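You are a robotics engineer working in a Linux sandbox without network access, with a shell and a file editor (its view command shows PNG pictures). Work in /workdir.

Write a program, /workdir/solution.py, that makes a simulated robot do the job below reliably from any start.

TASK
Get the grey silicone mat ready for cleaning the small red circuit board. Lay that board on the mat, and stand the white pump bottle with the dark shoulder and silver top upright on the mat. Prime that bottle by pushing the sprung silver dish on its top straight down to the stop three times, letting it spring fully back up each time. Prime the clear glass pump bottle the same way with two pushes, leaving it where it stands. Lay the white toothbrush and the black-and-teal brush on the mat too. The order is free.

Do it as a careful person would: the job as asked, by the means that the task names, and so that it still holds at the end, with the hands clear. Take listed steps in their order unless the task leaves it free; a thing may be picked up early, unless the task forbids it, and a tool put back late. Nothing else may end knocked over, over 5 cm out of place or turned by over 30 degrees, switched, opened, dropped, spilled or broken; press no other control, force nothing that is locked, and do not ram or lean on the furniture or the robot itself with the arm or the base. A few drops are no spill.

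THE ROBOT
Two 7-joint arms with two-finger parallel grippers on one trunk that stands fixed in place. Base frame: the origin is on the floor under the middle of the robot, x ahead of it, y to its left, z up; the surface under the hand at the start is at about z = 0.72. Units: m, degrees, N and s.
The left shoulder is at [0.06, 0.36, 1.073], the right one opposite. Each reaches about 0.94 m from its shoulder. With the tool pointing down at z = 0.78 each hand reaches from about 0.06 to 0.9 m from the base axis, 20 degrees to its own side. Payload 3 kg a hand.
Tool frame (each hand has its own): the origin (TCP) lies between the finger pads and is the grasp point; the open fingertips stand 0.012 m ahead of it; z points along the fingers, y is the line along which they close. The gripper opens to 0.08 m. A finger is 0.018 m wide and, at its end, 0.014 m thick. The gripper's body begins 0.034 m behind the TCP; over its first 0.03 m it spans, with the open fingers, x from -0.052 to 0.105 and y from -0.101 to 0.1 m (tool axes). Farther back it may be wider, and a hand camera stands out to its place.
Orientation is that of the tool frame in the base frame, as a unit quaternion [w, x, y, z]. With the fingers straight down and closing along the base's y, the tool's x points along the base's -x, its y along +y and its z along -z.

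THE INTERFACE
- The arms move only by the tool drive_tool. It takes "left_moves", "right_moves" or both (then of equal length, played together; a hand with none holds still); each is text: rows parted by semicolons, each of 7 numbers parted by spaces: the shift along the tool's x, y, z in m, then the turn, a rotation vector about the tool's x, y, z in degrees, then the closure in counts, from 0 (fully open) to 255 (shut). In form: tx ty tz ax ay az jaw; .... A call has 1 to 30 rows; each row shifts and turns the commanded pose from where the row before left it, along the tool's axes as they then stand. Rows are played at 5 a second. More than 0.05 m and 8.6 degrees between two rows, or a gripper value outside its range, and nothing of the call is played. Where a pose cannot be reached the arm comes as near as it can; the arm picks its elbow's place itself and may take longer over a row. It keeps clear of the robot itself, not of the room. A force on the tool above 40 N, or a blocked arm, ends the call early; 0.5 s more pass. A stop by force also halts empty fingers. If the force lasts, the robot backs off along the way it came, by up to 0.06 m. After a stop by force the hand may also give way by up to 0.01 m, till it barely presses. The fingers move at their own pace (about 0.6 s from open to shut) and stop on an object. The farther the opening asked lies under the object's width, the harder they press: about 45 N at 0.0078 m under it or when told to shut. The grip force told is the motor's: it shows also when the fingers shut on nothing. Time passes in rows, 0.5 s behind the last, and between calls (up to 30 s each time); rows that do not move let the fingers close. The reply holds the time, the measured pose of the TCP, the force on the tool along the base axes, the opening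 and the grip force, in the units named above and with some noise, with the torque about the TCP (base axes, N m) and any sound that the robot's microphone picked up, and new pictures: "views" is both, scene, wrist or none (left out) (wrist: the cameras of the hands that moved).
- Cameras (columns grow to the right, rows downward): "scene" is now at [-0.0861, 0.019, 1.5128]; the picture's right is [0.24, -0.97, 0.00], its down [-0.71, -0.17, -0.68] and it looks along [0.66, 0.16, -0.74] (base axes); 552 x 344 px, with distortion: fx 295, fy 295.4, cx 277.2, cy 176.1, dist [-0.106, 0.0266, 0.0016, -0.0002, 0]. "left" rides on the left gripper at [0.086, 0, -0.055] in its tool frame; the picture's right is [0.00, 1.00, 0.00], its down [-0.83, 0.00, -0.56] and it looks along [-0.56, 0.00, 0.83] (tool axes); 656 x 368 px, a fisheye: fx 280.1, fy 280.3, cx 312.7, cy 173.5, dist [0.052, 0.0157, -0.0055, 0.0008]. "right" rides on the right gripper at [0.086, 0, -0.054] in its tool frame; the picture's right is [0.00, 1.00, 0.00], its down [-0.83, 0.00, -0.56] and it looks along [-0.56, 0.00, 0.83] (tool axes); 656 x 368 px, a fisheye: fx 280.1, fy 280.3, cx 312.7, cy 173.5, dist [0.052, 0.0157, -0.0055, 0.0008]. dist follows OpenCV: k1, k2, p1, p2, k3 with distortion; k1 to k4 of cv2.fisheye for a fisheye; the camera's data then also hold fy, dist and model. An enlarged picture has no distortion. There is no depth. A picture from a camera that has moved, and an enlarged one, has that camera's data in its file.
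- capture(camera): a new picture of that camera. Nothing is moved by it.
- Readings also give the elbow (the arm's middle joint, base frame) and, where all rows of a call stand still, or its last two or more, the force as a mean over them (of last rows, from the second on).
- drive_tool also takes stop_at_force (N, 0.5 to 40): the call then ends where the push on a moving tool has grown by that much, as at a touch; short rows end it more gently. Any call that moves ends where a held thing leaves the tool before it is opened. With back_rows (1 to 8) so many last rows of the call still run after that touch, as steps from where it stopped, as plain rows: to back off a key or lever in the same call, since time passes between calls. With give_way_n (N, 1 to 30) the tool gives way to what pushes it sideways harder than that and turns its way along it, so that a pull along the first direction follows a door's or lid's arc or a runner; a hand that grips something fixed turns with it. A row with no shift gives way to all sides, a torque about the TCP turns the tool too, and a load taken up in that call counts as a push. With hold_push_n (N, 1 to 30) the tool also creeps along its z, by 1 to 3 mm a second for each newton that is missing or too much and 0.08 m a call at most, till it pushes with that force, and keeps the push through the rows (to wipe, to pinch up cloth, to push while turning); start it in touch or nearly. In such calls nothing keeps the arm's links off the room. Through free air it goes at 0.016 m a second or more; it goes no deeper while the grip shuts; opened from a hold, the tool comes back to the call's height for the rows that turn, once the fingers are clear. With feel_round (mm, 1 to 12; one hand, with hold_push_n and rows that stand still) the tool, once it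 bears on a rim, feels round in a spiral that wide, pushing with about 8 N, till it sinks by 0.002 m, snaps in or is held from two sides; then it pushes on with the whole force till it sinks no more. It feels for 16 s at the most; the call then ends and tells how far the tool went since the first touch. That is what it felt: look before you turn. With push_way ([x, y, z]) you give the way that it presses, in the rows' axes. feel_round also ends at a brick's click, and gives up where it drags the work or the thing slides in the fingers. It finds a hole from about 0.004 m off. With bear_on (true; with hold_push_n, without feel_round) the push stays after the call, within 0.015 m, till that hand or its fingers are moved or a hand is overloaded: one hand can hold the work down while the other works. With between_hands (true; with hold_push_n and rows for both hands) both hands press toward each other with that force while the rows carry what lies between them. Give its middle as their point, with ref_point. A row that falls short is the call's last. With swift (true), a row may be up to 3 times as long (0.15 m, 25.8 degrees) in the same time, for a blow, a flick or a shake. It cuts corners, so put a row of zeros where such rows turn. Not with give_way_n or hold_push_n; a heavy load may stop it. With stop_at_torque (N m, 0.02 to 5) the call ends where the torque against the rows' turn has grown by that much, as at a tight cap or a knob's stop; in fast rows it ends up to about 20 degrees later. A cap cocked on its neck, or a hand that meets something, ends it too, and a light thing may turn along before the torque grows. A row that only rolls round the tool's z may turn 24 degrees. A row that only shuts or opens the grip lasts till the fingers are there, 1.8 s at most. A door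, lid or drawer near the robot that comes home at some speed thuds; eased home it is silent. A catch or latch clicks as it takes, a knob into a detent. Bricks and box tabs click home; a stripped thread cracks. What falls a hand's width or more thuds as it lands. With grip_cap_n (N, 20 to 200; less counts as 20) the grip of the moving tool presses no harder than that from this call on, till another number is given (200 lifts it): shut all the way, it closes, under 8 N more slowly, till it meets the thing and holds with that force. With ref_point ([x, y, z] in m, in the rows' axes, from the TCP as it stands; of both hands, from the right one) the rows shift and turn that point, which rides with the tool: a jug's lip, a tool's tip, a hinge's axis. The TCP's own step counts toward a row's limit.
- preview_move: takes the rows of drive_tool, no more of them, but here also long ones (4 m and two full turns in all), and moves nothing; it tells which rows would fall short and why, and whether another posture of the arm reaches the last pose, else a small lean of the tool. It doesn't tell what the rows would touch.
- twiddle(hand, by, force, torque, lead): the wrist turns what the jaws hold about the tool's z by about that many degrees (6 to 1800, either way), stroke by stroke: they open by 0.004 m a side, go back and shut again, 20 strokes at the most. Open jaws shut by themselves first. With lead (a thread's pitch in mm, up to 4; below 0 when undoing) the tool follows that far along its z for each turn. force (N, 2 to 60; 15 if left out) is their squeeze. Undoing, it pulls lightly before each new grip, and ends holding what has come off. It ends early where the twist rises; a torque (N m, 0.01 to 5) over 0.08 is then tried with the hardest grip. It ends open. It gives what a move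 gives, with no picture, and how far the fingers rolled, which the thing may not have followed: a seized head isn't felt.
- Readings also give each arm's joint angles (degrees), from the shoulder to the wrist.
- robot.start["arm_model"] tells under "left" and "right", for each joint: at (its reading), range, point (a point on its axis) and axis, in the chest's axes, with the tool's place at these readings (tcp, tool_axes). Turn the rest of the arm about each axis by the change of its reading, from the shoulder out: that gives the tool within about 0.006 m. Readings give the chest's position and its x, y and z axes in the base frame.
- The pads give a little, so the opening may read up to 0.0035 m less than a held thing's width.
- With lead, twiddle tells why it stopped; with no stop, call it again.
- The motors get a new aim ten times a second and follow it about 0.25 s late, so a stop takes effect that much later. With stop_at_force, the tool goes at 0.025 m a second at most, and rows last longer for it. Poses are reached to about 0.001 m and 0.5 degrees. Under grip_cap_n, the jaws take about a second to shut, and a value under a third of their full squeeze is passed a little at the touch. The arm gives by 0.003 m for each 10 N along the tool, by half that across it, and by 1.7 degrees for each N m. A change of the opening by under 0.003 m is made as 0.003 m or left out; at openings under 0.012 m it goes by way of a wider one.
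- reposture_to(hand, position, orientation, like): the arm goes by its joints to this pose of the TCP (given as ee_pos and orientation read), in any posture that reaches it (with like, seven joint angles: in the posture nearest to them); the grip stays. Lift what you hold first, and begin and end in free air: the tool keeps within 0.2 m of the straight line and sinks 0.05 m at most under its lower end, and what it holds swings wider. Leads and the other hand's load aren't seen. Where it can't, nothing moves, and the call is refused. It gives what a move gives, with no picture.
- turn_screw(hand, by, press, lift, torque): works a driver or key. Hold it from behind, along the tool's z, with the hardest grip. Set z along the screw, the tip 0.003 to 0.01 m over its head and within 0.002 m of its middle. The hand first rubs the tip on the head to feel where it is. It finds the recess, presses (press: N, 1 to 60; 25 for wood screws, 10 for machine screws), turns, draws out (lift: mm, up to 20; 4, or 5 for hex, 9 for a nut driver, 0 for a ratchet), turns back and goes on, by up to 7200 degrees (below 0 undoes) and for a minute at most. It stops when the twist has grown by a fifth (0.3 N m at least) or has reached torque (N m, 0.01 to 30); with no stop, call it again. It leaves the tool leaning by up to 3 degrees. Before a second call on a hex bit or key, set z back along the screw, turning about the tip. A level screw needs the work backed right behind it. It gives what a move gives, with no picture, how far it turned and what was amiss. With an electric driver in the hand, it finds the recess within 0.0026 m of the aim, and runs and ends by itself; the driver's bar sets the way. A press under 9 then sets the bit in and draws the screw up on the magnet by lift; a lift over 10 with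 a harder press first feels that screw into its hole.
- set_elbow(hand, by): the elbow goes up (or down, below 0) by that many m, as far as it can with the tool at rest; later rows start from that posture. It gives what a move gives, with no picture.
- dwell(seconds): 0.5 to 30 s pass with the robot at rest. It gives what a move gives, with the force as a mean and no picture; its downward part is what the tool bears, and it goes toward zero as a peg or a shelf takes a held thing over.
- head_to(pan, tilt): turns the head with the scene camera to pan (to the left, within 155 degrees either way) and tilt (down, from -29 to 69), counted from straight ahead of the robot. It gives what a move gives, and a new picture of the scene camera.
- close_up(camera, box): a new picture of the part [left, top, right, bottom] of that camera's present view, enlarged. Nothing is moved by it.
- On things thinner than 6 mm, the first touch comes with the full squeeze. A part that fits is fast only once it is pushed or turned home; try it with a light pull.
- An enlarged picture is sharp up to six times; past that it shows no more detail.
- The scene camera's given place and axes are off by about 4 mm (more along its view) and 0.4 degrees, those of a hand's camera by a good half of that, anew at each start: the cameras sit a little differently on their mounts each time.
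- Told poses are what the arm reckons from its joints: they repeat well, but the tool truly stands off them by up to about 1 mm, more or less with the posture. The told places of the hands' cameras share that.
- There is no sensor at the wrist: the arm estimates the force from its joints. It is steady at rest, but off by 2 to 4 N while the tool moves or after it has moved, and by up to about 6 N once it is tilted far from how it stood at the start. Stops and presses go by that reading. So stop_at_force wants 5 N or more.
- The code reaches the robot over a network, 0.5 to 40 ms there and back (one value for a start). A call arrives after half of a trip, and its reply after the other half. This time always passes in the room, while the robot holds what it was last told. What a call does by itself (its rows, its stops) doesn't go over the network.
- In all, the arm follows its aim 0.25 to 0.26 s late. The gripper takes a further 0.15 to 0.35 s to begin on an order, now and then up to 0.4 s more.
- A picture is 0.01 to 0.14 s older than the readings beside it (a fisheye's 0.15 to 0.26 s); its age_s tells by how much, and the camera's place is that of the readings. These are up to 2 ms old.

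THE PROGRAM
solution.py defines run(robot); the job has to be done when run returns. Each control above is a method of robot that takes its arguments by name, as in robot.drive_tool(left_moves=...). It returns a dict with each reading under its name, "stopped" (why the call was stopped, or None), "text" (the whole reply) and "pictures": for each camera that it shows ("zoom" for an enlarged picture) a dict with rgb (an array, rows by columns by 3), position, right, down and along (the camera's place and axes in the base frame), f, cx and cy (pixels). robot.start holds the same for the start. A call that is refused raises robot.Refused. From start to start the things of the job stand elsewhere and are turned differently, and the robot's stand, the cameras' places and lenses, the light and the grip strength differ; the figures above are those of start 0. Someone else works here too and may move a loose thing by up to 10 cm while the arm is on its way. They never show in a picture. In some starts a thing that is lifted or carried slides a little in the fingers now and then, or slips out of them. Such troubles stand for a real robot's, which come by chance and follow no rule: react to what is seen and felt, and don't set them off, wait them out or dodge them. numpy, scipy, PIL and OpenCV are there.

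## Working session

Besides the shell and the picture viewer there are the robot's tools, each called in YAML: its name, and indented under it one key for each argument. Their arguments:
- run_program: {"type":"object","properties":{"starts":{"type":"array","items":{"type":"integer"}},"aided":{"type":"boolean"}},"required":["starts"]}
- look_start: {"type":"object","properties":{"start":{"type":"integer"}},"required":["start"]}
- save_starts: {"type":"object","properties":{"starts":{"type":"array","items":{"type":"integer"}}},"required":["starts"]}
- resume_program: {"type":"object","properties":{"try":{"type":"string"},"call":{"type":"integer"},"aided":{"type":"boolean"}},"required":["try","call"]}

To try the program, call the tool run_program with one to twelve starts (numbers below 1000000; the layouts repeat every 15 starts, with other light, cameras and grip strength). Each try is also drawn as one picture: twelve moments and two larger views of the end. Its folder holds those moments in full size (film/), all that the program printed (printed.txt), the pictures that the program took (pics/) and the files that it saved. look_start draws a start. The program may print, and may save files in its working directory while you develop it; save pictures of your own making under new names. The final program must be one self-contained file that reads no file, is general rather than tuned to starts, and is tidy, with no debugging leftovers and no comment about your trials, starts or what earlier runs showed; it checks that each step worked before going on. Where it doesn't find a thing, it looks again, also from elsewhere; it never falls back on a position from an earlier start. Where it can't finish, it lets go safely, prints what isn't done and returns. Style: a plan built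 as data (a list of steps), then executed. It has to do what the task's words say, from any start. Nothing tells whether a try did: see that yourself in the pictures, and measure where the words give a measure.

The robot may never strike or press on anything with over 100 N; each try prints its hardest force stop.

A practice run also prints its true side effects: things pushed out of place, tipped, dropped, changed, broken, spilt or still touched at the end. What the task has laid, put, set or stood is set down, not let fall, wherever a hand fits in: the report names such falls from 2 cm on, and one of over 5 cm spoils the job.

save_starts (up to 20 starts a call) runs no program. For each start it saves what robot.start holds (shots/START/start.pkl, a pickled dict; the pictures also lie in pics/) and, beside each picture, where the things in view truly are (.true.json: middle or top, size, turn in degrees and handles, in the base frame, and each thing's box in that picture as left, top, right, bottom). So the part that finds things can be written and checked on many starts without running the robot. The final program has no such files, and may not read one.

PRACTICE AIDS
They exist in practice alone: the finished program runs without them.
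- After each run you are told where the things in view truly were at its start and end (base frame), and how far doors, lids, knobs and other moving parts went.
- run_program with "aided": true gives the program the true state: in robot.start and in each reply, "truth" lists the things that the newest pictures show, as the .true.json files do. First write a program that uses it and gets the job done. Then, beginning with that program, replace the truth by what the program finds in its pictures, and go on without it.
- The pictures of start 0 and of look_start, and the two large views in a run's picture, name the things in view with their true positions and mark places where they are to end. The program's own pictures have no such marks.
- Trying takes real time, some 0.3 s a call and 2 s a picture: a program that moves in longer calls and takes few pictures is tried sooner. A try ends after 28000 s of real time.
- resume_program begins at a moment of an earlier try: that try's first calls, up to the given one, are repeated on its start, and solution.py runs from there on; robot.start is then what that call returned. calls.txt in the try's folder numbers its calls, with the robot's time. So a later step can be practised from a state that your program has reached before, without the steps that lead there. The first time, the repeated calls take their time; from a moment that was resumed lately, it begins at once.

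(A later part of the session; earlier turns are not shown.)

```bash
cd /workdir; ls runs | tail -12; for s in 16 23; do echo "=== $s"; cut -c1-220 runs/008_start$s/log.txt | head -120; done
```

```text
005_start6
005_start8
006_start6
007_start0
008_start16
008_start17
008_start18
008_start19
008_start21
008_start23
008_start24
008_start27
=== 16
[7]       loc board 3 335 0.88 [ 0.56   0.014 -7.   ] err [1. 3.] 1
[7]       loc toothbrush 3 335 0.70 [ 0.641  0.127 85.   ] err [3. 4.] 0
[7]       loc brush 3 335 0.82 [  0.632   0.288 146.   ] err [3. 4.] -1
[7]       loc white 3 335 0.76 [0.754 0.108 0.   ] err [6. 4.] 
[7]       loc glass 3 335 0.59 [ 0.788 -0.184  0.   ] err [3. 1.] 
[7]   PLAN 78s mat [ 0.649 -0.422 -0.667]
[7]       push the dish of the glass pump bottle 2 time(s) with the right hand (-16, 20) [ 0.788 -0.184  0.   ]
[7]       put the red circuit board at (0.60, -0.23) with the right hand Grip(hand='right', along=0.0, turn=0, tilt=0, width=0.05) [ 0.601 -0.231 -0.667]
[7]       put the black-and-teal brush at (0.54, -0.14) with the left hand Grip(hand='left', along=-0.004, turn=180, tilt=0, width=0.012) [  0.542  -0.141 149.333]
[7]       put the white pump bottle at (0.51, -0.21) with the left hand Grip(hand='left', along=0.0, turn=330, tilt=0, width=0.046) [ 0.511 -0.21  -0.667]
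[7]       put the white toothbrush at (0.62, -0.12) with the left hand Grip(hand='left', along=-0.015, turn=180, tilt=0, width=0.01) [  0.622  -0.122 164.333]
[7]       push the dish of the white pump bottle 3 time(s) with the right hand (16, 0) [ 0.511 -0.21  -0.667]
[7] Now: push the dish of the glass pump bottle 2 time(s) with the right hand.
[11]       loc glass 1 31 0.57 [ 0.784 -0.186  0.   ] err [-1. -1.] 
[15]       TRUTH glass dispenser dish [0.785, -0.185, 0.841] None -> [0.785, -0.185, 0.835] None None
[15]     push 12.7 6.3 0.007 True
[16]       TRUTH glass dispenser dish [0.785, -0.185, 0.835] None -> [0.785, -0.185, 0.841] None None
[20]       loc glass 1 31 0.56 [ 0.781 -0.187  0.   ] err [-4. -2.] 
[23]       TRUTH glass dispenser dish [0.785, -0.185, 0.841] None -> [0.785, -0.185, 0.835] None None
[23]     push 11.4 6.3 0.007 True
[24]       TRUTH glass dispenser dish [0.785, -0.185, 0.835] None -> [0.785, -0.185, 0.841] None None
[24] Now: put the red circuit board at (0.60, -0.23) with the right hand.
[28]       loc board 1 31 0.81 [ 0.558  0.01  -7.   ] err [-1. -1.] 1
[32]       STOPPED stopped in row 23 (right hand): the force on the tool passed its limit at 40 N (the readings are from after the stop); the commanded pose is now the measured one [0.5582, 0.0102, 0.7323] 0.076
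[32]     touch -0.0017000000000000348
[34]     width 0.0486 0.05
[35]       TRUTH charger board [0.559, 0.011, 0.728] -8.0 -> [0.559, 0.011, 0.742] -8.0 0
[36]       TRUTH charger board [0.559, 0.011, 0.742] -8.0 -> [0.563, -0.017, 0.728] -14.0 0
[36]       STOPPED stopped in row 6 (right hand): the held thing left the tool; the commanded pose is now the measured one [0.5601, -0.0303, 0.752] 0.0004
[38] Planning anew: the red circuit board has slipped out of the fingers.
[43]       loc board 3 21 0.81 [ 0.562 -0.018 -9.   ] err [-1. -1.] 5
[43]       loc toothbrush 3 21 0.72 [ 0.637  0.121 85.   ] err [-1. -2.] 0
[43]       loc brush 3 21 0.83 [  0.628   0.28  146.   ] err [-1. -4.] -1
[43]       loc white 3 21 0.76 [0.748 0.102 0.   ] err [-0. -2.] 
[43]       loc glass 3 21 0.61 [ 0.783 -0.186  0.   ] err [-2. -1.] 
[43]   PLAN 27s mat [ 0.65  -0.426 -0.417]
[43]       put the red circuit board at (0.60, -0.24) with the right hand Grip(hand='right', along=0.0, turn=0, tilt=0, width=0.05) [ 0.601 -0.236 -0.417]
[43]       put the black-and-teal brush at (0.50, -0.18) with the left hand Grip(hand='left', along=-0.004, turn=180, tilt=0, width=0.012) [  0.501  -0.175 104.583]
[43]       put the white pump bottle at (0.62, -0.14) with the left hand Grip(hand='left', along=0.0, turn=330, tilt=0, width=0.046) [ 0.622 -0.136 -0.417]
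[43]       put the white toothbrush at (0.48, -0.30) with the right hand Grip(hand='right', along=-0.015, turn=0, tilt=0, width=0.01) [ 0.481 -0.305 89.583]
[43]       push the dish of the white pump bottle 3 time(s) with the left hand (-40, 0) [ 0.622 -0.136 -0.417]
[43] Now: put the red circuit board at (0.60, -0.24) with the right hand.
[46]       loc board 1 31 0.81 [  0.562  -0.019 -13.   ] err [-1. -2.] 1
[50]       TRUTH charger board [0.563, -0.017, 0.728] -14.0 -> [0.561, 0.082, 0.728] -14.0 0
[50]     touch -0.0018000000000000238
[52]     width 0.0 0.05
[53] Planning anew: the fingers didn't close on the red circuit board.
[59]       loc board 3 21 0.08 None 
[59]       loc board 3 335 0.89 [  0.559   0.079 -14.   ] err [-2. -3.] 0
[59]       loc toothbrush 3 21 0.71 [ 0.637  0.121 85.   ] err [-1. -2.] 0
[59]       loc brush 3 21 0.83 [  0.627   0.279 146.   ] err [-2. -5.] -1
[59]       loc white 3 21 0.76 [0.747 0.101 0.   ] err [-1. -3.] 
[59]       loc glass 3 21 0.62 [ 0.782 -0.187  0.   ] err [-3. -2.] 
[59]   PLAN 32s mat [ 0.649 -0.427 -0.417]
[59]       put the red circuit board at (0.60, -0.24) with the right hand Grip(hand='right', along=0.0, turn=0, tilt=0, width=0.05) [ 0.6   -0.236 -0.417]
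[59]       put the black-and-teal brush at (0.50, -0.18) with the left hand Grip(hand='left', along=-0.004, turn=180, tilt=0, width=0.012) [  0.501  -0.175 104.583]
[59]       put the white pump bottle at (0.62, -0.14) with the left hand Grip(hand='left', along=0.0, turn=330, tilt=0, width=0.046) [ 0.621 -0.136 -0.417]
[59]       put the white toothbrush at (0.48, -0.31) with the right hand Grip(hand='right', along=-0.015, turn=0, tilt=0, width=0.01) [ 0.48  -0.305 89.583]
[59]       push the dish of the white pump bottle 3 time(s) with the left hand (-40, 0) [ 0.621 -0.136 -0.417]
[59] Now: put the red circuit board at (0.60, -0.24) with the right hand.
[62]       loc board 1 31 0.78 [  0.56   0.08 -14.  ] err [-1. -2.] 0
[66]     touch -0.0020000000000000018
[68]     width 0.0486 0.05
[69]       TRUTH charger board [0.561, 0.08, 0.728] -14.0 -> [0.561, 0.08, 0.742] -14.0 1
[70]       TRUTH charger board [0.561, 0.08, 0.742] -14.0 -> [0.561, -0.124, 0.747] 0.0 1
[71]       TRUTH charger board [0.561, -0.124, 0.747] 0.0 -> [0.601, -0.236, 0.746] 0.0 1
[72]       TRUTH charger board [0.601, -0.236, 0.746] 0.0 -> [0.601, -0.236, 0.731] 0.0 0
[72]     down 0.000500000000000056
[79]       loc board 3 21 0.74 [ 0.6   -0.237  2.   ] err [-1. -2.] 2
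[79]       loc toothbrush 3 21 0.72 [ 0.637  0.121 85.   ] err [-1. -2.] 0
[79]       loc brush 3 21 0.84 [  0.627   0.281 146.   ] err [-2. -3.] -1
[79]       loc white 3 21 0.77 [0.747 0.102 0.   ] err [-1. -2.] 
[79]       loc glass 3 21 0.59 [ 0.783 -0.186  0.   ] err [-2. -1.] 
[79] Now: put the black-and-teal brush at (0.50, -0.18) with the left hand.
[83]       loc brush 1 31 0.86 [  0.634   0.283 147.   ] err [ 5. -1.] 0
[87]     touch -0.0013999999999999568
[89]     width 0.0103 0.012
[90]       TRUTH detail brush [0.63, 0.286, 0.727] 147.0 -> [0.63, 0.286, 0.741] 148.0 1
[91]       TRUTH detail brush [0.63, 0.286, 0.741] 148.0 -> [0.494, 0.091, 0.742] 131.0 1
[92]       TRUTH detail brush [0.494, 0.091, 0.742] 131.0 -> [0.496, -0.17, 0.745] 105.0 1
[93]       TRUTH detail brush [0.496, -0.17, 0.745] 105.0 -> [0.499, -0.17, 0.73] 105.0 0
[93]     down 0.0017000000000000348
[100]       loc board 3 21 0.73 [ 0.604 -0.235  1.   ] err [ 3. -0.] 1
[100]       loc toothbrush 3 21 0.70 [ 0.642  0.127 84.   ] err [4. 4.] -1
[100]       loc brush 3 21 0.81 [  0.502  -0.171 105.   ] err [ 3. -1.] 0
[100]       loc white 3 21 0.77 [0.754 0.107 0.   ] err [6. 3.] 
[100]       loc glass 3 21 0.60 [ 0.789 -0.184  0.   ] err [4. 1.] 
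[100] Now: put the white pump bottle at (0.62, -0.14) with the left hand.
[103]       loc white 1 31 0.56 [0.753 0.104 0.   ] err [ 5. -0.] 
[108]     width 0.0452 0.046
[109]       TRUTH alcohol pump bottle [0.749, 0.106, 0.767] -127.0 -> [0.749, 0.106, 0.783] -127.0 1
[110]       TRUTH alcohol pump bottle [0.749, 0.106, 0.783] -127.0 -> [0.533, 0.059, 0.783] -127.0 1
[111]       TRUTH alcohol pump bottle [0.533, 0.059, 0.783] -127.0 -> [0.619, -0.134, 0.787] -127.0 0
[112]       TRUTH alcohol pump bottle [0.619, -0.134, 0.787] -127.0 -> [0.618, -0.134, 0.77] -127.0 0
[112]     down -0.0005999999999999339
[119]       loc board 3 21 0.72 [ 0.602 -0.234  2.   ] err [1. 1.] 2
[119]       loc toothbrush 3 21 0.70 [ 0.641  0.127 85.   ] err [3. 4.] 0
[119]       loc brush 3 21 0.81 [  0.5   -0.17 105.  ] err [ 1. -0.] 0
[119]       loc white 3 21 0.80 [ 0.62  -0.133  0.   ] err [2. 1.] 
[119]       loc glass 3 21 0.62 [ 0.788 -0.184  0.   ] err [3. 1.] 
[119] Now: put the white toothbrush at (0.48, -0.31) with the right hand.
[124]       loc toothbrush 1 31 0.79 [ 0.642  0.122 85.   ] err [ 4. -1.] 0
[128]     touch -0.0019000000000000128
[130]       TRUTH cleaning toothbrush [0.638, 0.123, 0.727] 85.0 -> [0.642, 0.123, 0.727] 86.0 0
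[130]     width 0.0103 0.01
[131]       TRUTH cleaning toothbrush [0.642, 0.123, 0.727] 86.0 -> [0.642, 0.121, 0.742] 86.0 0
[132]       TRUTH cleaning toothbrush [0.642, 0.121, 0.742] 86.0 -> [0.449, 0.101, 0.742] 85.0 0
[133]       TRUTH cleaning toothbrush [0.449, 0.101, 0.742] 85.0 -> [0.471, -0.204, 0.759] 88.0 0
[134]       TRUTH cleaning toothbrush [0.471, -0.204, 0.759] 88.0 -> [0.479, -0.305, 0.759] 90.0 0
[135]       TRUTH cleaning toothbrush [0.479, -0.305, 0.759] 90.0 -> [0.481, -0.305, 0.73] 90.0 0
[135]     down 0.00029999999999996696
[142]       loc board 3 21 0.73 [ 0.601 -0.237  2.   ] err [ 0. -2.] 2
[142]       loc toothbrush 3 21 0.80 [ 0.481 -0.311 90.   ] err [-0. -6.] 0
[142]       loc brush 3 21 0.81 [  0.499  -0.174 105.   ] err [ 0. -4.] 0
[142]       loc white 3 21 0.83 [ 0.618 -0.136  0.   ] err [ 0. -2.] 
[142]       loc glass 3 21 0.61 [ 0.784 -0.186  0.   ] err [-1. -1.] 
[142] Now: push the dish of the white pump bottle 3 time(s) with the left hand.
[146]       loc white 1 31 0.57 [ 0.623 -0.136  0.   ] err [ 5. -2.] 
[150]     push 12.7 5.1 0.007 True
[155]       loc white 1 31 0.59 [ 0.622 -0.135  0.   ] err [ 4. -1.] 
=== 23
[7]       loc board 3 335 0.79 [ 0.637  0.1   81.   ] err [-1. -6.] 1
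[7]       loc toothbrush 3 335 0.78 [   0.617    0.037 -179.   ] err [-0. -6.] 0
[7]       loc brush 3 335 0.79 [  0.578   0.394 164.   ] err [-1. -9.] -1
[7]       loc white 3 335 0.77 [0.74  0.093 0.   ] err [-0. -6.] 
[7]       loc glass 3 335 0.67 [ 0.786 -0.191  0.   ] err [ 1. -6.] 
[7]   PLAN 86s mat [ 0.648 -0.43  -0.688]
[7]       push the dish of the glass pump bottle 2 time(s) with the right hand (-40, 10) [ 0.786 -0.191  0.   ]
[7]       put the black-and-teal brush at (0.58, -0.16) with the left hand Grip(hand='left', along=-0.004, turn=180, tilt=0, width=0.012) [  0.581  -0.16  164.312]
[7]       put the white pump bottle at (0.51, -0.22) with the left hand Grip(hand='left', along=0.0, turn=330, tilt=0, width=0.046) [ 0.51  -0.219 -0.688]
[7]       put the red circuit board at (0.60, -0.24) with the right hand Grip(hand='right', along=0.0, turn=0, tilt=0, width=0.05) [ 0.6   -0.24  29.312]
[7]       put the white toothbrush at (0.59, -0.11) with the right hand Grip(hand='right', along=-0.045, turn=180, tilt=0, width=0.012) [  0.591  -0.11  179.312]
[7]       push the dish of the white pump bottle 3 time(s) with the right hand (16, 0) [ 0.51  -0.219 -0.688]
[7] Now: push the dish of the glass pump bottle 2 time(s) with the right hand.
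[11]       loc glass 1 31 0.73 [ 0.785 -0.186  0.   ] err [-0. -1.] 
[15]       TRUTH glass dispenser dish [0.785, -0.185, 0.841] None -> [0.786, -0.184, 0.835] None None
[15]     push 11.7 5.9 0.007 True
[16]       TRUTH glass dispenser dish [0.786, -0.184, 0.835] None -> [0.785, -0.185, 0.841] None None
[20]       loc glass 1 31 0.74 [ 0.785 -0.186  0.   ] err [-0. -1.] 
[23]       TRUTH glass dispenser dish [0.785, -0.185, 0.841] None -> [0.785, -0.185, 0.835] None None
[23]     push 12.5 5.9 0.007 True
[24]       TRUTH glass dispenser dish [0.785, -0.185, 0.835] None -> [0.785, -0.185, 0.841] None None
[24] Now: put the black-and-teal brush at (0.58, -0.16) with the left hand.
[29]       loc brush 1 31 0.87 [  0.58    0.402 165.   ] err [ 1. -1.] 0
[32]       TRUTH detail brush [0.579, 0.403, 0.727] 165.0 -> [0.527, 0.409, 0.727] 165.0 0
[33]       TRUTH detail brush [0.527, 0.409, 0.727] 165.0 -> [0.5, 0.413, 0.727] 165.0 0
[33]       STOPPED stopped in row 24 (left hand): the force on the tool passed its limit at 40 N (the readings are from after the stop); the commanded pose is now the measured one [0.5835, 0.4003, 0.7323] 0.0384
[33]     touch -0.0017000000000000348
[35]     width 0.0 0.012
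[36] Planning anew: the fingers didn't close on the black-and-teal brush.
[42]       loc board 3 21 0.80 [ 0.637  0.103 81.   ] err [-1. -3.] 1
[42]       loc toothbrush 3 21 0.77 [   0.617    0.04  -179.   ] err [-0. -3.] 0
[42]       loc brush 3 21 0.23 None 
[42]       loc brush 3 335 0.69 [  0.502   0.406 164.   ] err [ 2. -7.] -1
[42]       loc white 3 21 0.78 [0.739 0.096 0.   ] err [-1. -3.] 
[42]       loc glass 3 21 0.67 [ 0.783 -0.184  0.   ] err [-2.  1.] 
[42]   PLAN 23s mat [ 0.648 -0.426 -0.688]
[42]       put the black-and-teal brush at (0.58, -0.16) with the left hand Grip(hand='left', along=-0.004, turn=180, tilt=0, width=0.012) [  0.582  -0.155 164.312]
[42]       put the white pump bottle at (0.50, -0.21) with the left hand Grip(hand='left', along=0.0, turn=330, tilt=0, width=0.046) [ 0.501 -0.214 -0.688]
[42]       put the red circuit board at (0.61, -0.24) with the right hand Grip(hand='right', along=0.0, turn=0, tilt=0, width=0.05) [ 0.611 -0.235 29.312]
[42]       put the white toothbrush at (0.59, -0.11) with the right hand Grip(hand='right', along=-0.045, turn=180, tilt=0, width=0.012) [  0.592  -0.105 179.312]
[42]       push the dish of the white pump bottle 3 time(s) with the right hand (16, 0) [ 0.501 -0.214 -0.688]
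[42] Now: put the black-and-teal brush at (0.58, -0.16) with the left hand.
[45]       loc brush 1 31 0.74 [  0.502   0.412 165.   ] err [ 2. -1.] 0
[49]     touch -0.0014999999999999458
[51]     width 0.0101 0.012
[52]       TRUTH detail brush [0.5, 0.412, 0.727] 165.0 -> [0.5, 0.413, 0.742] 165.0 0
[53]       TRUTH detail brush [0.5, 0.413, 0.742] 165.0 -> [0.485, 0.071, 0.76] 165.0 1
[54]       TRUTH detail brush [0.485, 0.071, 0.76] 165.0 -> [0.579, -0.153, 0.747] 164.0 0
[55]       TRUTH detail brush [0.579, -0.153, 0.747] 164.0 -> [0.579, -0.155, 0.73] 164.0 0
[55]     down 0.0006000000000000449
[62]       loc board 3 21 0.78 [ 0.638  0.104 81.   ] err [ 0. -2.] 1
[62]       loc toothbrush 3 21 0.77 [   0.618    0.041 -179.   ] err [ 1. -2.] 0
[62]       loc brush 3 21 0.74 [  0.582  -0.155 166.   ] err [ 3. -0.] 2
[62]       loc white 3 21 0.78 [0.741 0.097 0.   ] err [ 1. -2.] 
[62]       loc glass 3 21 0.66 [ 0.786 -0.184  0.   ] err [1. 1.] 
[62] Now: put the white pump bottle at (0.50, -0.21) with the left hand.
[65]       loc white 1 31 0.71 [0.741 0.097 0.   ] err [ 1. -2.] 
[70]     width 0.0458 0.046
[71]       TRUTH alcohol pump bottle [0.74, 0.098, 0.767] -92.0 -> [0.741, 0.098, 0.782] -92.0 1
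[72]       TRUTH alcohol pump bottle [0.741, 0.098, 0.782] -92.0 -> [0.524, 0.008, 0.801] -92.0 0
[73]       TRUTH alcohol pump bottle [0.524, 0.008, 0.801] -92.0 -> [0.501, -0.213, 0.787] -93.0 0
[74]       TRUTH alcohol pump bottle [0.501, -0.213, 0.787] -93.0 -> [0.501, -0.214, 0.77] -92.0 0
[74]     down -0.0008999999999999009
[81]       loc board 3 21 0.79 [ 0.638  0.103 81.   ] err [-0. -3.] 1
[81]       loc toothbrush 3 21 0.76 [   0.618    0.041 -179.   ] err [ 1. -2.] 0
[81]       loc brush 3 21 0.74 [  0.58   -0.157 164.   ] err [ 1. -2.] 0
[81]       loc white 3 21 0.85 [ 0.501 -0.215  0.   ] err [-0. -2.] 
[81]       loc glass 3 21 0.62 [ 0.784 -0.185  0.   ] err [-1. -0.] 
[81] Now: put the red circuit board at (0.61, -0.24) with the right hand.
[86]       loc board 1 31 0.85 [ 0.639  0.105 79.   ] err [ 1. -1.] -1
[90]     touch -0.0014999999999999458
[92]     width 0.0488 0.05
[93]       STOPPED stopped in row 6 (right hand): the held thing left the tool; the commanded pose is now the measured one [0.6395, 0.1049, 0.7606] 0.0329
[95] Planning anew: the red circuit board has slipped out of the fingers.
[100]       loc board 3 21 0.73 [ 0.64   0.104 81.   ] err [ 1. -3.] 2
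[100]       loc toothbrush 3 21 0.78 [   0.62    0.04 -179.  ] err [ 3. -3.] 0
[100]       loc brush 3 21 0.72 [  0.581  -0.158 164.   ] err [ 2. -3.] 0
[100]       loc white 3 21 0.83 [ 0.501 -0.216  0.   ] err [-0. -3.] 
[100]       loc glass 3 21 0.62 [ 0.786 -0.187  0.   ] err [ 1. -2.] 
[100]   PLAN 7s mat [ 0.651 -0.426 -0.688]
[100]       put the red circuit board at (0.61, -0.25) with the right hand Grip(hand='right', along=0.0, turn=0, tilt=0, width=0.05) [ 0.613 -0.246 29.312]
[100]       put the white toothbrush at (0.58, -0.11) with the right hand Grip(hand='right', along=-0.045, turn=180, tilt=0, width=0.012) [  0.585  -0.106 179.312]
[100]       push the dish of the white pump bottle 3 time(s) with the right hand (16, 0) [ 0.501 -0.216  0.   ]
[100] Now: put the red circuit board at (0.61, -0.25) with the right hand.
[103]       loc board 1 31 0.85 [ 0.64   0.106 79.   ] err [ 1. -1.] 0
[107]     touch -0.0015999999999999348
[109]     width 0.0488 0.05
[110]       TRUTH charger board [0.64, 0.106, 0.728] 79.0 -> [0.64, 0.106, 0.759] 79.0 0
[111]       TRUTH charger board [0.64, 0.106, 0.759] 79.0 -> [0.617, -0.196, 0.759] 53.0 1
[112]       TRUTH charger board [0.617, -0.196, 0.759] 53.0 -> [0.613, -0.245, 0.744] 30.0 0
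[113]       TRUTH charger board [0.613, -0.245, 0.744] 30.0 -> [0.613, -0.245, 0.731] 30.0 0
[113]     down 0.0008000000000000229
[120]       loc board 3 21 0.70 [ 0.613 -0.249 32.   ] err [-0. -4.] 2
[120]       loc toothbrush 3 21 0.78 [   0.619    0.041 -179.   ] err [ 2. -2.] 0
[120]       loc brush 3 21 0.73 [  0.581  -0.157 164.   ] err [ 2. -2.] 0
[120]       loc white 3 21 0.84 [ 0.501 -0.215  0.   ] err [-0. -2.] 
[120]       loc glass 3 21 0.63 [ 0.785 -0.187  0.   ] err [-0. -2.] 
[120] Now: put the white toothbrush at (0.58, -0.11) with the right hand.
[123]       loc toothbrush 1 31 0.81 [   0.619    0.041 -179.   ] err [ 2. -2.] 0
[127]     touch -0.0013999999999999568
[129]     width 0.0101 0.012
[130]       TRUTH cleaning toothbrush [0.617, 0.042, 0.727] -179.0 -> [0.616, 0.042, 0.741] -179.0 0
[131]       TRUTH cleaning toothbrush [0.616, 0.042, 0.741] -179.0 -> [0.435, -0.001, 0.742] -179.0 0
[132]       TRUTH cleaning toothbrush [0.435, -0.001, 0.742] -179.0 -> [0.582, -0.105, 0.746] 179.0 0
[133]       TRUTH cleaning toothbrush [0.582, -0.105, 0.746] 179.0 -> [0.582, -0.105, 0.73] 179.0 0
[133]     down 0.0008000000000000229
[140]       loc board 3 21 0.70 [ 0.612 -0.248 32.   ] err [-1. -3.] 2
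[140]       loc toothbrush 3 21 0.72 [  0.583  -0.107 179.   ] err [ 1. -2.] 0
[140]       loc brush 3 21 0.72 [  0.58   -0.157 164.   ] err [ 1. -2.] 0
[140]       loc white 3 21 0.83 [ 0.501 -0.215  0.   ] err [-0. -2.] 
[140]       loc glass 3 21 0.65 [ 0.785 -0.186  0.   ] err [-0. -1.] 
[140] Now: push the dish of the white pump bottle 3 time(s) with the right hand.
[143]       loc white 1 31 0.75 [ 0.502 -0.214  0.   ] err [ 1. -1.] 
[147]     push 20.9 5.4 0.007 True
[152]       loc white 1 31 0.77 [ 0.502 -0.214  0.   ] err [ 1. -1.] 
[155]     push 20.4 5.4 0.007 True
[160]       loc white 1 31 0.76 [ 0.502 -0.214  0.   ] err [ 1. -1.] 
[163]     push 17.1 5.4 0.007 True
[170]       loc board 3 21 0.70 [ 0.612 -0.248 32.   ] err [-1. -3.] 2
[170]       loc toothbrush 3 21 0.72 [  0.583  -0.107 179.   ] err [ 1. -2.] 0
```

```bash
cd /workdir/dev; cat p5_arm.py p6_job.py
```

```text
# ------------------------------------------------------------------ the arms

FAST, SLOW, GENTLE = 0.04, 0.012, 0.003     # metres a row
TOUCH_FORCE, BUMP_FORCE = 6, 10


class Setback(Exception):
    """A step can't go on as planned."""


def raised(pose, by):
    return np.add(pose, (0, 0, by, 0, 0))


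def hovering(pose):
    return raised(pose, max(HOVER_Z - pose[2], 0))


class Arm:
    """One arm with its gripper and its camera."""

    def __init__(self, robot, hand):
        self.robot, self.hand, self.reply, self.jaw = robot, hand, robot.start, 0

    def reading(self, name):
        return np.array(self.reply[f"{self.hand}_{name}"], float)

    def axes(self):
        return Rotation.from_quat(np.roll(self.reading("orientation"), -1)).as_matrix()

    def pose(self):
        axes = self.axes()
        angles = np.degrees(np.arctan2((-axes[0, 1], -axes[2, 0]), (axes[1, 1], -axes[2, 2])))
        return unwound(self.hand, (*self.reading("ee_pos"), *angles))

    def rows(self, poses):
        position, axes, rows = self.reading("ee_pos"), self.axes(), []
        for pose, next_axes in zip(poses, tool_axes(poses)):
            shift = (pose[:3] - position) @ axes
            turn = Rotation.from_matrix(axes.T @ next_axes).as_rotvec(degrees=True)
            rows.append(" ".join(f"{value:.5f}" for value in (*shift, *turn)) + f" {self.jaw}")
            position, axes = pose[:3], next_axes
        return rows

    def drive(self, rows, **options):
        """Play rows; tell whether they ran to their end."""
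        for first in range(0, len(rows), 30):
            moves = {f"{self.hand}_moves": ";".join(rows[first:first + 30])}
            self.reply = self.robot.drive_tool(**moves, **options)
            if self.reply["stopped"]:
                return False
        return True

    def follow(self, waypoints, pace, **options):
        """Go through poses in straight lines; tell whether nothing stopped the arm."""
        poses = [self.pose()]
        for goal in waypoints:
            way = goal - poses[-1]
            count = int(max(np.linalg.norm(way[:3]) / pace, np.abs(way[3:]).sum() / 7)) + 1
            poses.extend(np.linspace(poses[-1], goal, count + 1)[1:])
        return self.drive(self.rows(poses[1:]), **options)

    def is_at(self, pose):
        error = np.abs(self.pose() - pose)
        return error[:3].max() < 0.004 and error[3:].max() < 3

    def move(self, waypoints, pace=FAST, **options):
        """Go through poses in free air."""
        if not (self.follow(waypoints, pace, **options) and self.is_at(waypoints[-1])):
            raise Setback(f"the {self.hand} hand didn't get to where it was sent")

    def can_reach(self, poses):
        moves = {f"{self.hand}_moves": ";".join(self.rows(poses))}
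        return "fall short" not in self.robot.preview_move(**moves)["text"]

    def rise(self):
        if self.pose()[2] < HOVER_Z - 0.005:
            self.follow([hovering(self.pose())], FAST / 2)

    def travel(self, goal, relief):
        """Take the empty hand over the loose things and round the equipment to a pose."""
        self.rise()
        goal = unwound(self.hand, goal)
        if not self.is_at(goal):
            way = route(self.hand, self.pose(), goal, hand_points(FULL_OPENING), relief, 0.03)[1]
            if not self.follow(way, FAST):
                raise Setback(f"the {self.hand} arm was stopped on its way")

    def touch_down(self, pose, beyond):
        """Sink gently to a little beyond a pose; the height over it of a touch, or None."""
        if self.follow([raised(pose, -beyond)], GENTLE, stop_at_force=TOUCH_FORCE):
            return None
        return self.pose()[2] - pose[2]

    def open_to(self, opening):
        self.jaw = round(255 * (1 - min(opening / FULL_OPENING, 1)))
        self.drive([f"0 0 0 0 0 0 {self.jaw}"])

    def holds(self, width):
        return max(width - 0.007, 0.002) < self.reading("grip_width") < width + 0.005

    def look(self, regions):
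        """An enlarged picture of each region, given by its corner points."""
        wide = self.robot.capture(camera=self.hand)["pictures"][self.hand]
        pictures = []
        for corners in regions:
            pixels = project(wide, corners)[0]
            box = np.clip([pixels.min(0), pixels.max(0)], 0, wide["rgb"].shape[1::-1]).astype(int)
            if np.all(box[1] - box[0] > 20):
                reply = self.robot.close_up(camera=self.hand, box=box.ravel().tolist())
                pictures.append(reply["pictures"]["zoom"])
        return pictures or [wide]


# ------------------------------------------------------------------ the job

VIEWPOINTS = ((-0.07, 0.5), (-0.07, 0.26), (-0.07, 0.7), (0.04, 0.42))  # from the mat's middle
HEAD_VIEWS = ((-25, 45), (0, 45), (-50, 45), (25, 45))                  # pan and tilt
DISH_TRAVEL = 0.006
OVERTRAVELS = (0.007, 0.01)  # aimed beyond a dish's stop; the arm's give turns that into force
STOP_FORCE = 6              # well over what a dish's spring can bear
MAX_PLANS = 14


def region(place, half, top):
    """The corners of the space over a rectangle round a place."""
    xy = from_frame(place, *(pairs((-1, 0, 1), (-1, 0, 1)) * half).T)
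    return np.concatenate([at_height(xy, TABLE_Z), at_height(xy, TABLE_Z + top)])


def has_moved(thing, place, expected):
    turn = abs(wrapped(place[2] - expected[2])) if isinstance(thing, Flat) else 0
    return np.hypot(*(place - expected)[:2]) > 0.018 or turn > 12


class Job:
    """The robot at work: what it knows of the bench, and the doing of the steps."""

    def __init__(self, robot):
        self.robot = robot
        self.arms = {hand: Arm(robot, hand) for hand in PARKING}
        self.active = None                  # the hand that is not parked
        self.bench = None
        self.pushes_left = dict(PUSHES)
        self.failures = []                  # (hand, pose) that didn't work

    def begin(self):
        """Park the hands and find the mat; tell whether it was found."""
        for hand, arm in self.arms.items():
            arm.follow([np.array(PARKING[hand], float)], FAST)
        mat = find_mat(list(self.robot.start["pictures"].values()))
        for pan, tilt in HEAD_VIEWS:
            if mat is None:
                mat = find_mat([self.robot.head_to(pan=pan, tilt=tilt)["pictures"]["scene"]])
        if mat is not None:
            self.bench = Bench(mat, {})
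        return mat is not None

    def relief(self, without=None):
        return Relief(self.bench, self.bench.places, without)

    def park(self):
        if self.active:
            self.arms[self.active].travel(PARKING[self.active], self.relief())
            self.active = None

    def send(self, hand, pose):
        """Bring a hand to a pose, with the other one out of the way."""
        if hand != self.active:
            self.park()
            self.active = hand
        self.arms[hand].travel(pose, self.relief())
        return self.arms[hand]

    def fail(self, arm, pose, reason):
        self.failures.append((arm.hand, pose))
        raise Setback(reason)

    # ---- looking

    def overlook(self, viewpoint):
        """Pictures of the whole work area from over a point."""
        mat = self.bench.mat
        pose = np.array([*from_frame(mat, *viewpoint), 1.15, 0, -7])
        hand = min(self.arms, key=lambda hand: strain(hand, pose) + 2 * (hand != self.active))
        if strain(hand, pose) == np.inf:
            return []
        return self.send(hand, pose).look(
            [region(np.array([*from_frame(mat, -0.01, y), mat[2]]), (0.19, 0.13), 0.13)
             for y in (0.25, 0.5, 0.75)])

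    def survey(self):
        """Find all things afresh, looking from further viewpoints while any is missing."""
        mat, places, views = self.bench.mat, {}, []
        for pictures in filter(None, map(self.overlook, VIEWPOINTS)):
            if not views:
                mat = refine_mat(pictures, mat)
            views.append(pictures)
            for thing in THINGS:
                areas = [work_grid(mat, 0.003)]
                if thing in self.bench.places:
                    areas.insert(0, Grid(self.bench.places[thing], (0.03, 0.03), 0.003))
                for area in areas:
                    if thing not in places:
                        place = locate(thing, pictures, mat, area, places.values())
                        places.update({} if place is None else {thing: place})
            if len(places) == len(THINGS):
                break
        self.bench = Bench(mat, places, views)

    def sight(self, thing, expected, hand, yaw, tilt):
        """Bring a hand over a thing and find its place from there."""
        pose = at_height(expected[:2], TABLE_Z + thing.size[2])
        axes = tool_axes((*pose, yaw, tilt))
        pose += 0.02 * axes[:, 0]
        pose += axes[:, 2] * (HOVER_Z - pose[2]) / axes[2, 2]
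        arm = self.send(hand, (*pose, yaw, tilt))
        pictures = arm.look([region(expected, np.add(thing.size[:2], 0.06) / 2, thing.size[2])])
        place = locate(thing, pictures, self.bench.mat, Grid(expected, (0.03, 0.03), 0.002))
        if place is None:
            self.fail(arm, arm.pose(), f"the {thing.name} isn't seen where it was")
        if has_moved(thing, place, expected):
            raise Setback(f"the {thing.name} has been moved")
        return place

    # ---- priming

    def prime(self, step):
        for _ in range(step.pushes):
            place = self.sight(step.thing, step.place, step.hand, step.yaw, step.tilt)
            touch = dish_pose(step.thing, place, self.bench.mat, step.yaw, step.tilt)
            self.push(self.arms[step.hand], step.thing, unwound(step.hand, touch))

    def push(self, arm, bottle, touch):
        """Push a dish straight down to its stop and let it come up again."""
        if not arm.can_reach([hovering(touch), touch]):
            self.fail(arm, touch, f"the {bottle.name} is out of reach that way")
        if arm.jaw < 255:
            arm.open_to(0)
        arm.move([hovering(touch), raised(touch, 0.012)], SLOW, stop_at_force=BUMP_FORCE)
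        unloaded = arm.reading("contact_force")[2]
        for overtravel in OVERTRAVELS:
            free = arm.follow([raised(touch, -DISH_TRAVEL - overtravel)], GENTLE, stop_at_force=25)
            at_stop = not free or abs(arm.reading("contact_force")[2] - unloaded) > STOP_FORCE
            if at_stop:
                break
        depth = touch[2] - arm.pose()[2]
        print("    push", round(arm.reading("contact_force")[2] - unloaded, 1), round(depth * 1000, 1), overtravel, free)
        arm.follow([raised(touch, 0.025)], GENTLE * 2)
        if not (at_stop and 0 < depth < DISH_TRAVEL + 0.008):
            self.fail(arm, touch, f"the dish of the {bottle.name} wasn't felt at its stop")
        self.pushes_left[bottle] -= 1

    # ---- moving things

    def put(self, step):
        thing, grip, mat = step.thing, step.grip, self.bench.mat
        yaw = grip.poses(thing, step.place, mat)[3]
        step = replace(step, place=self.sight(thing, step.place, grip.hand, yaw, grip.tilt))
        arm, relief = self.arms[grip.hand], self.relief(thing)
        pick, drop = (grip.poses(thing, place, mat) for place in (step.place, step.goal))
        crowding = (relief.crowding(from_tool(pick[None], hand_points(grip.opening))),
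                    relief.crowding(from_tool(drop[None], hand_points(grip.width + RELEASE_PLAY))),
                    relief.standing(thing, step.goal[None]))
        if np.isinf(crowding).any():
            self.fail(arm, pick, f"there is no room to move the {thing.name} that way")
        way = carry_route(step, relief)[1]
        if not arm.can_reach([hovering(pick), pick, *way[::2], drop, hovering(drop)]):
            self.failures.append((arm.hand, drop))
            self.fail(arm, pick, f"the way of the {thing.name} is out of reach")
        self.grasp(arm, thing, grip, pick)
        self.carry(arm, thing, grip, pick, way, drop)
        self.bench.places[thing] = step.goal
        self.survey()
        if thing not in self.bench.places:
            raise Setback(f"the {thing.name} isn't seen where it was put")

    def grasp(self, arm, thing, grip, pick):
        arm.open_to(grip.opening)
        arm.move([hovering(pick), raised(pick, 0.06)], FAST / 2)
        if isinstance(thing, Bottle):
            in_place = arm.touch_down(pick, 0) is None
        else:
            touch = arm.touch_down(pick, 0.008)
            print("    touch", touch)
            in_place = touch is not None and touch < 0.003
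            if in_place:
                arm.follow([raised(arm.pose(), FINGER_GAP)], GENTLE)
        if not in_place:
            self.fail(arm, pick, f"the fingers didn't get down beside the {thing.name}")
        arm.open_to(0)
        print("    width", arm.reading("grip_width"), grip.width)
        if not arm.holds(grip.width):
            arm.open_to(grip.opening)
            self.fail(arm, pick, f"the fingers didn't close on the {thing.name}")

    def carry(self, arm, thing, grip, pick, way, drop):
        """Carry a held thing along a way and set it down; if that fails, take it back."""
        try:
            arrived = arm.follow(way[:1], GENTLE * 2) and arm.follow(way[1:], SLOW)
            if not arm.holds(grip.width):
                raise Setback(f"the {thing.name} has slipped out of the fingers")
            if not (arrived and arm.is_at(way[-1]) and self.set_down(arm, drop)):
                reached = np.linalg.norm(way[:, :2] - arm.pose()[:2], axis=1).argmin()
                arm.follow(way[reached::-1], SLOW)
                self.set_down(arm, pick)
                self.fail(arm, drop, f"the {thing.name} couldn't be set down there")
        finally:
            arm.open_to(grip.width + RELEASE_PLAY)
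            arm.rise()

    @staticmethod
    def set_down(arm, pose):
        """Lower a held thing till the bench bears it; tell whether that is at the right height."""
        for _ in range(2):
            touch = arm.touch_down(pose, 0.01)
            print("    down", touch)
            if touch is None or touch < 0.006:
                return True
        return touch < 0.012

    # ---- the whole

    def execute(self, plan):
        for step in plan:
            place = self.bench.places.get(step.thing)
            if place is None or has_moved(step.thing, place, step.place):
                raise Setback(f"the {step.thing.name} isn't where the plan has it")
            print(f"Now: {step}.")
            (self.put if isinstance(step, Put) else self.prime)(replace(step, place=place))

    def left_to_do(self):
        places = self.bench.places if self.bench else {}
        return ([f"the {thing.name} isn't seen on the mat" for thing in TO_MAT
                 if thing not in places or not self.bench.is_on_mat(thing, places[thing])]
                + [f"the {bottle.name} lacks {pushes} push(es)"
                   for bottle, pushes in self.pushes_left.items() if pushes])

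    def work(self):
        """Survey, plan and execute, till a survey shows that no step is left."""
        for _ in range(MAX_PLANS):
            try:
                self.survey()
                plan = Planner(self.bench, self.failures).plan(self.pushes_left)
                if not plan:
                    return
                self.execute(plan)
            except (Setback, self.robot.Refused) as setback:
                print(f"Planning anew: {setback}.")


def run(robot):
    job = Job(robot)
    try:
        if job.begin():
            job.work()
            job.park()
    except (Setback, robot.Refused) as setback:
        print(f"Stopping: {setback}.")
    left = job.left_to_do()
    print("Not done: " + "; ".join(left) + "." if left else "The mat is ready.")
```

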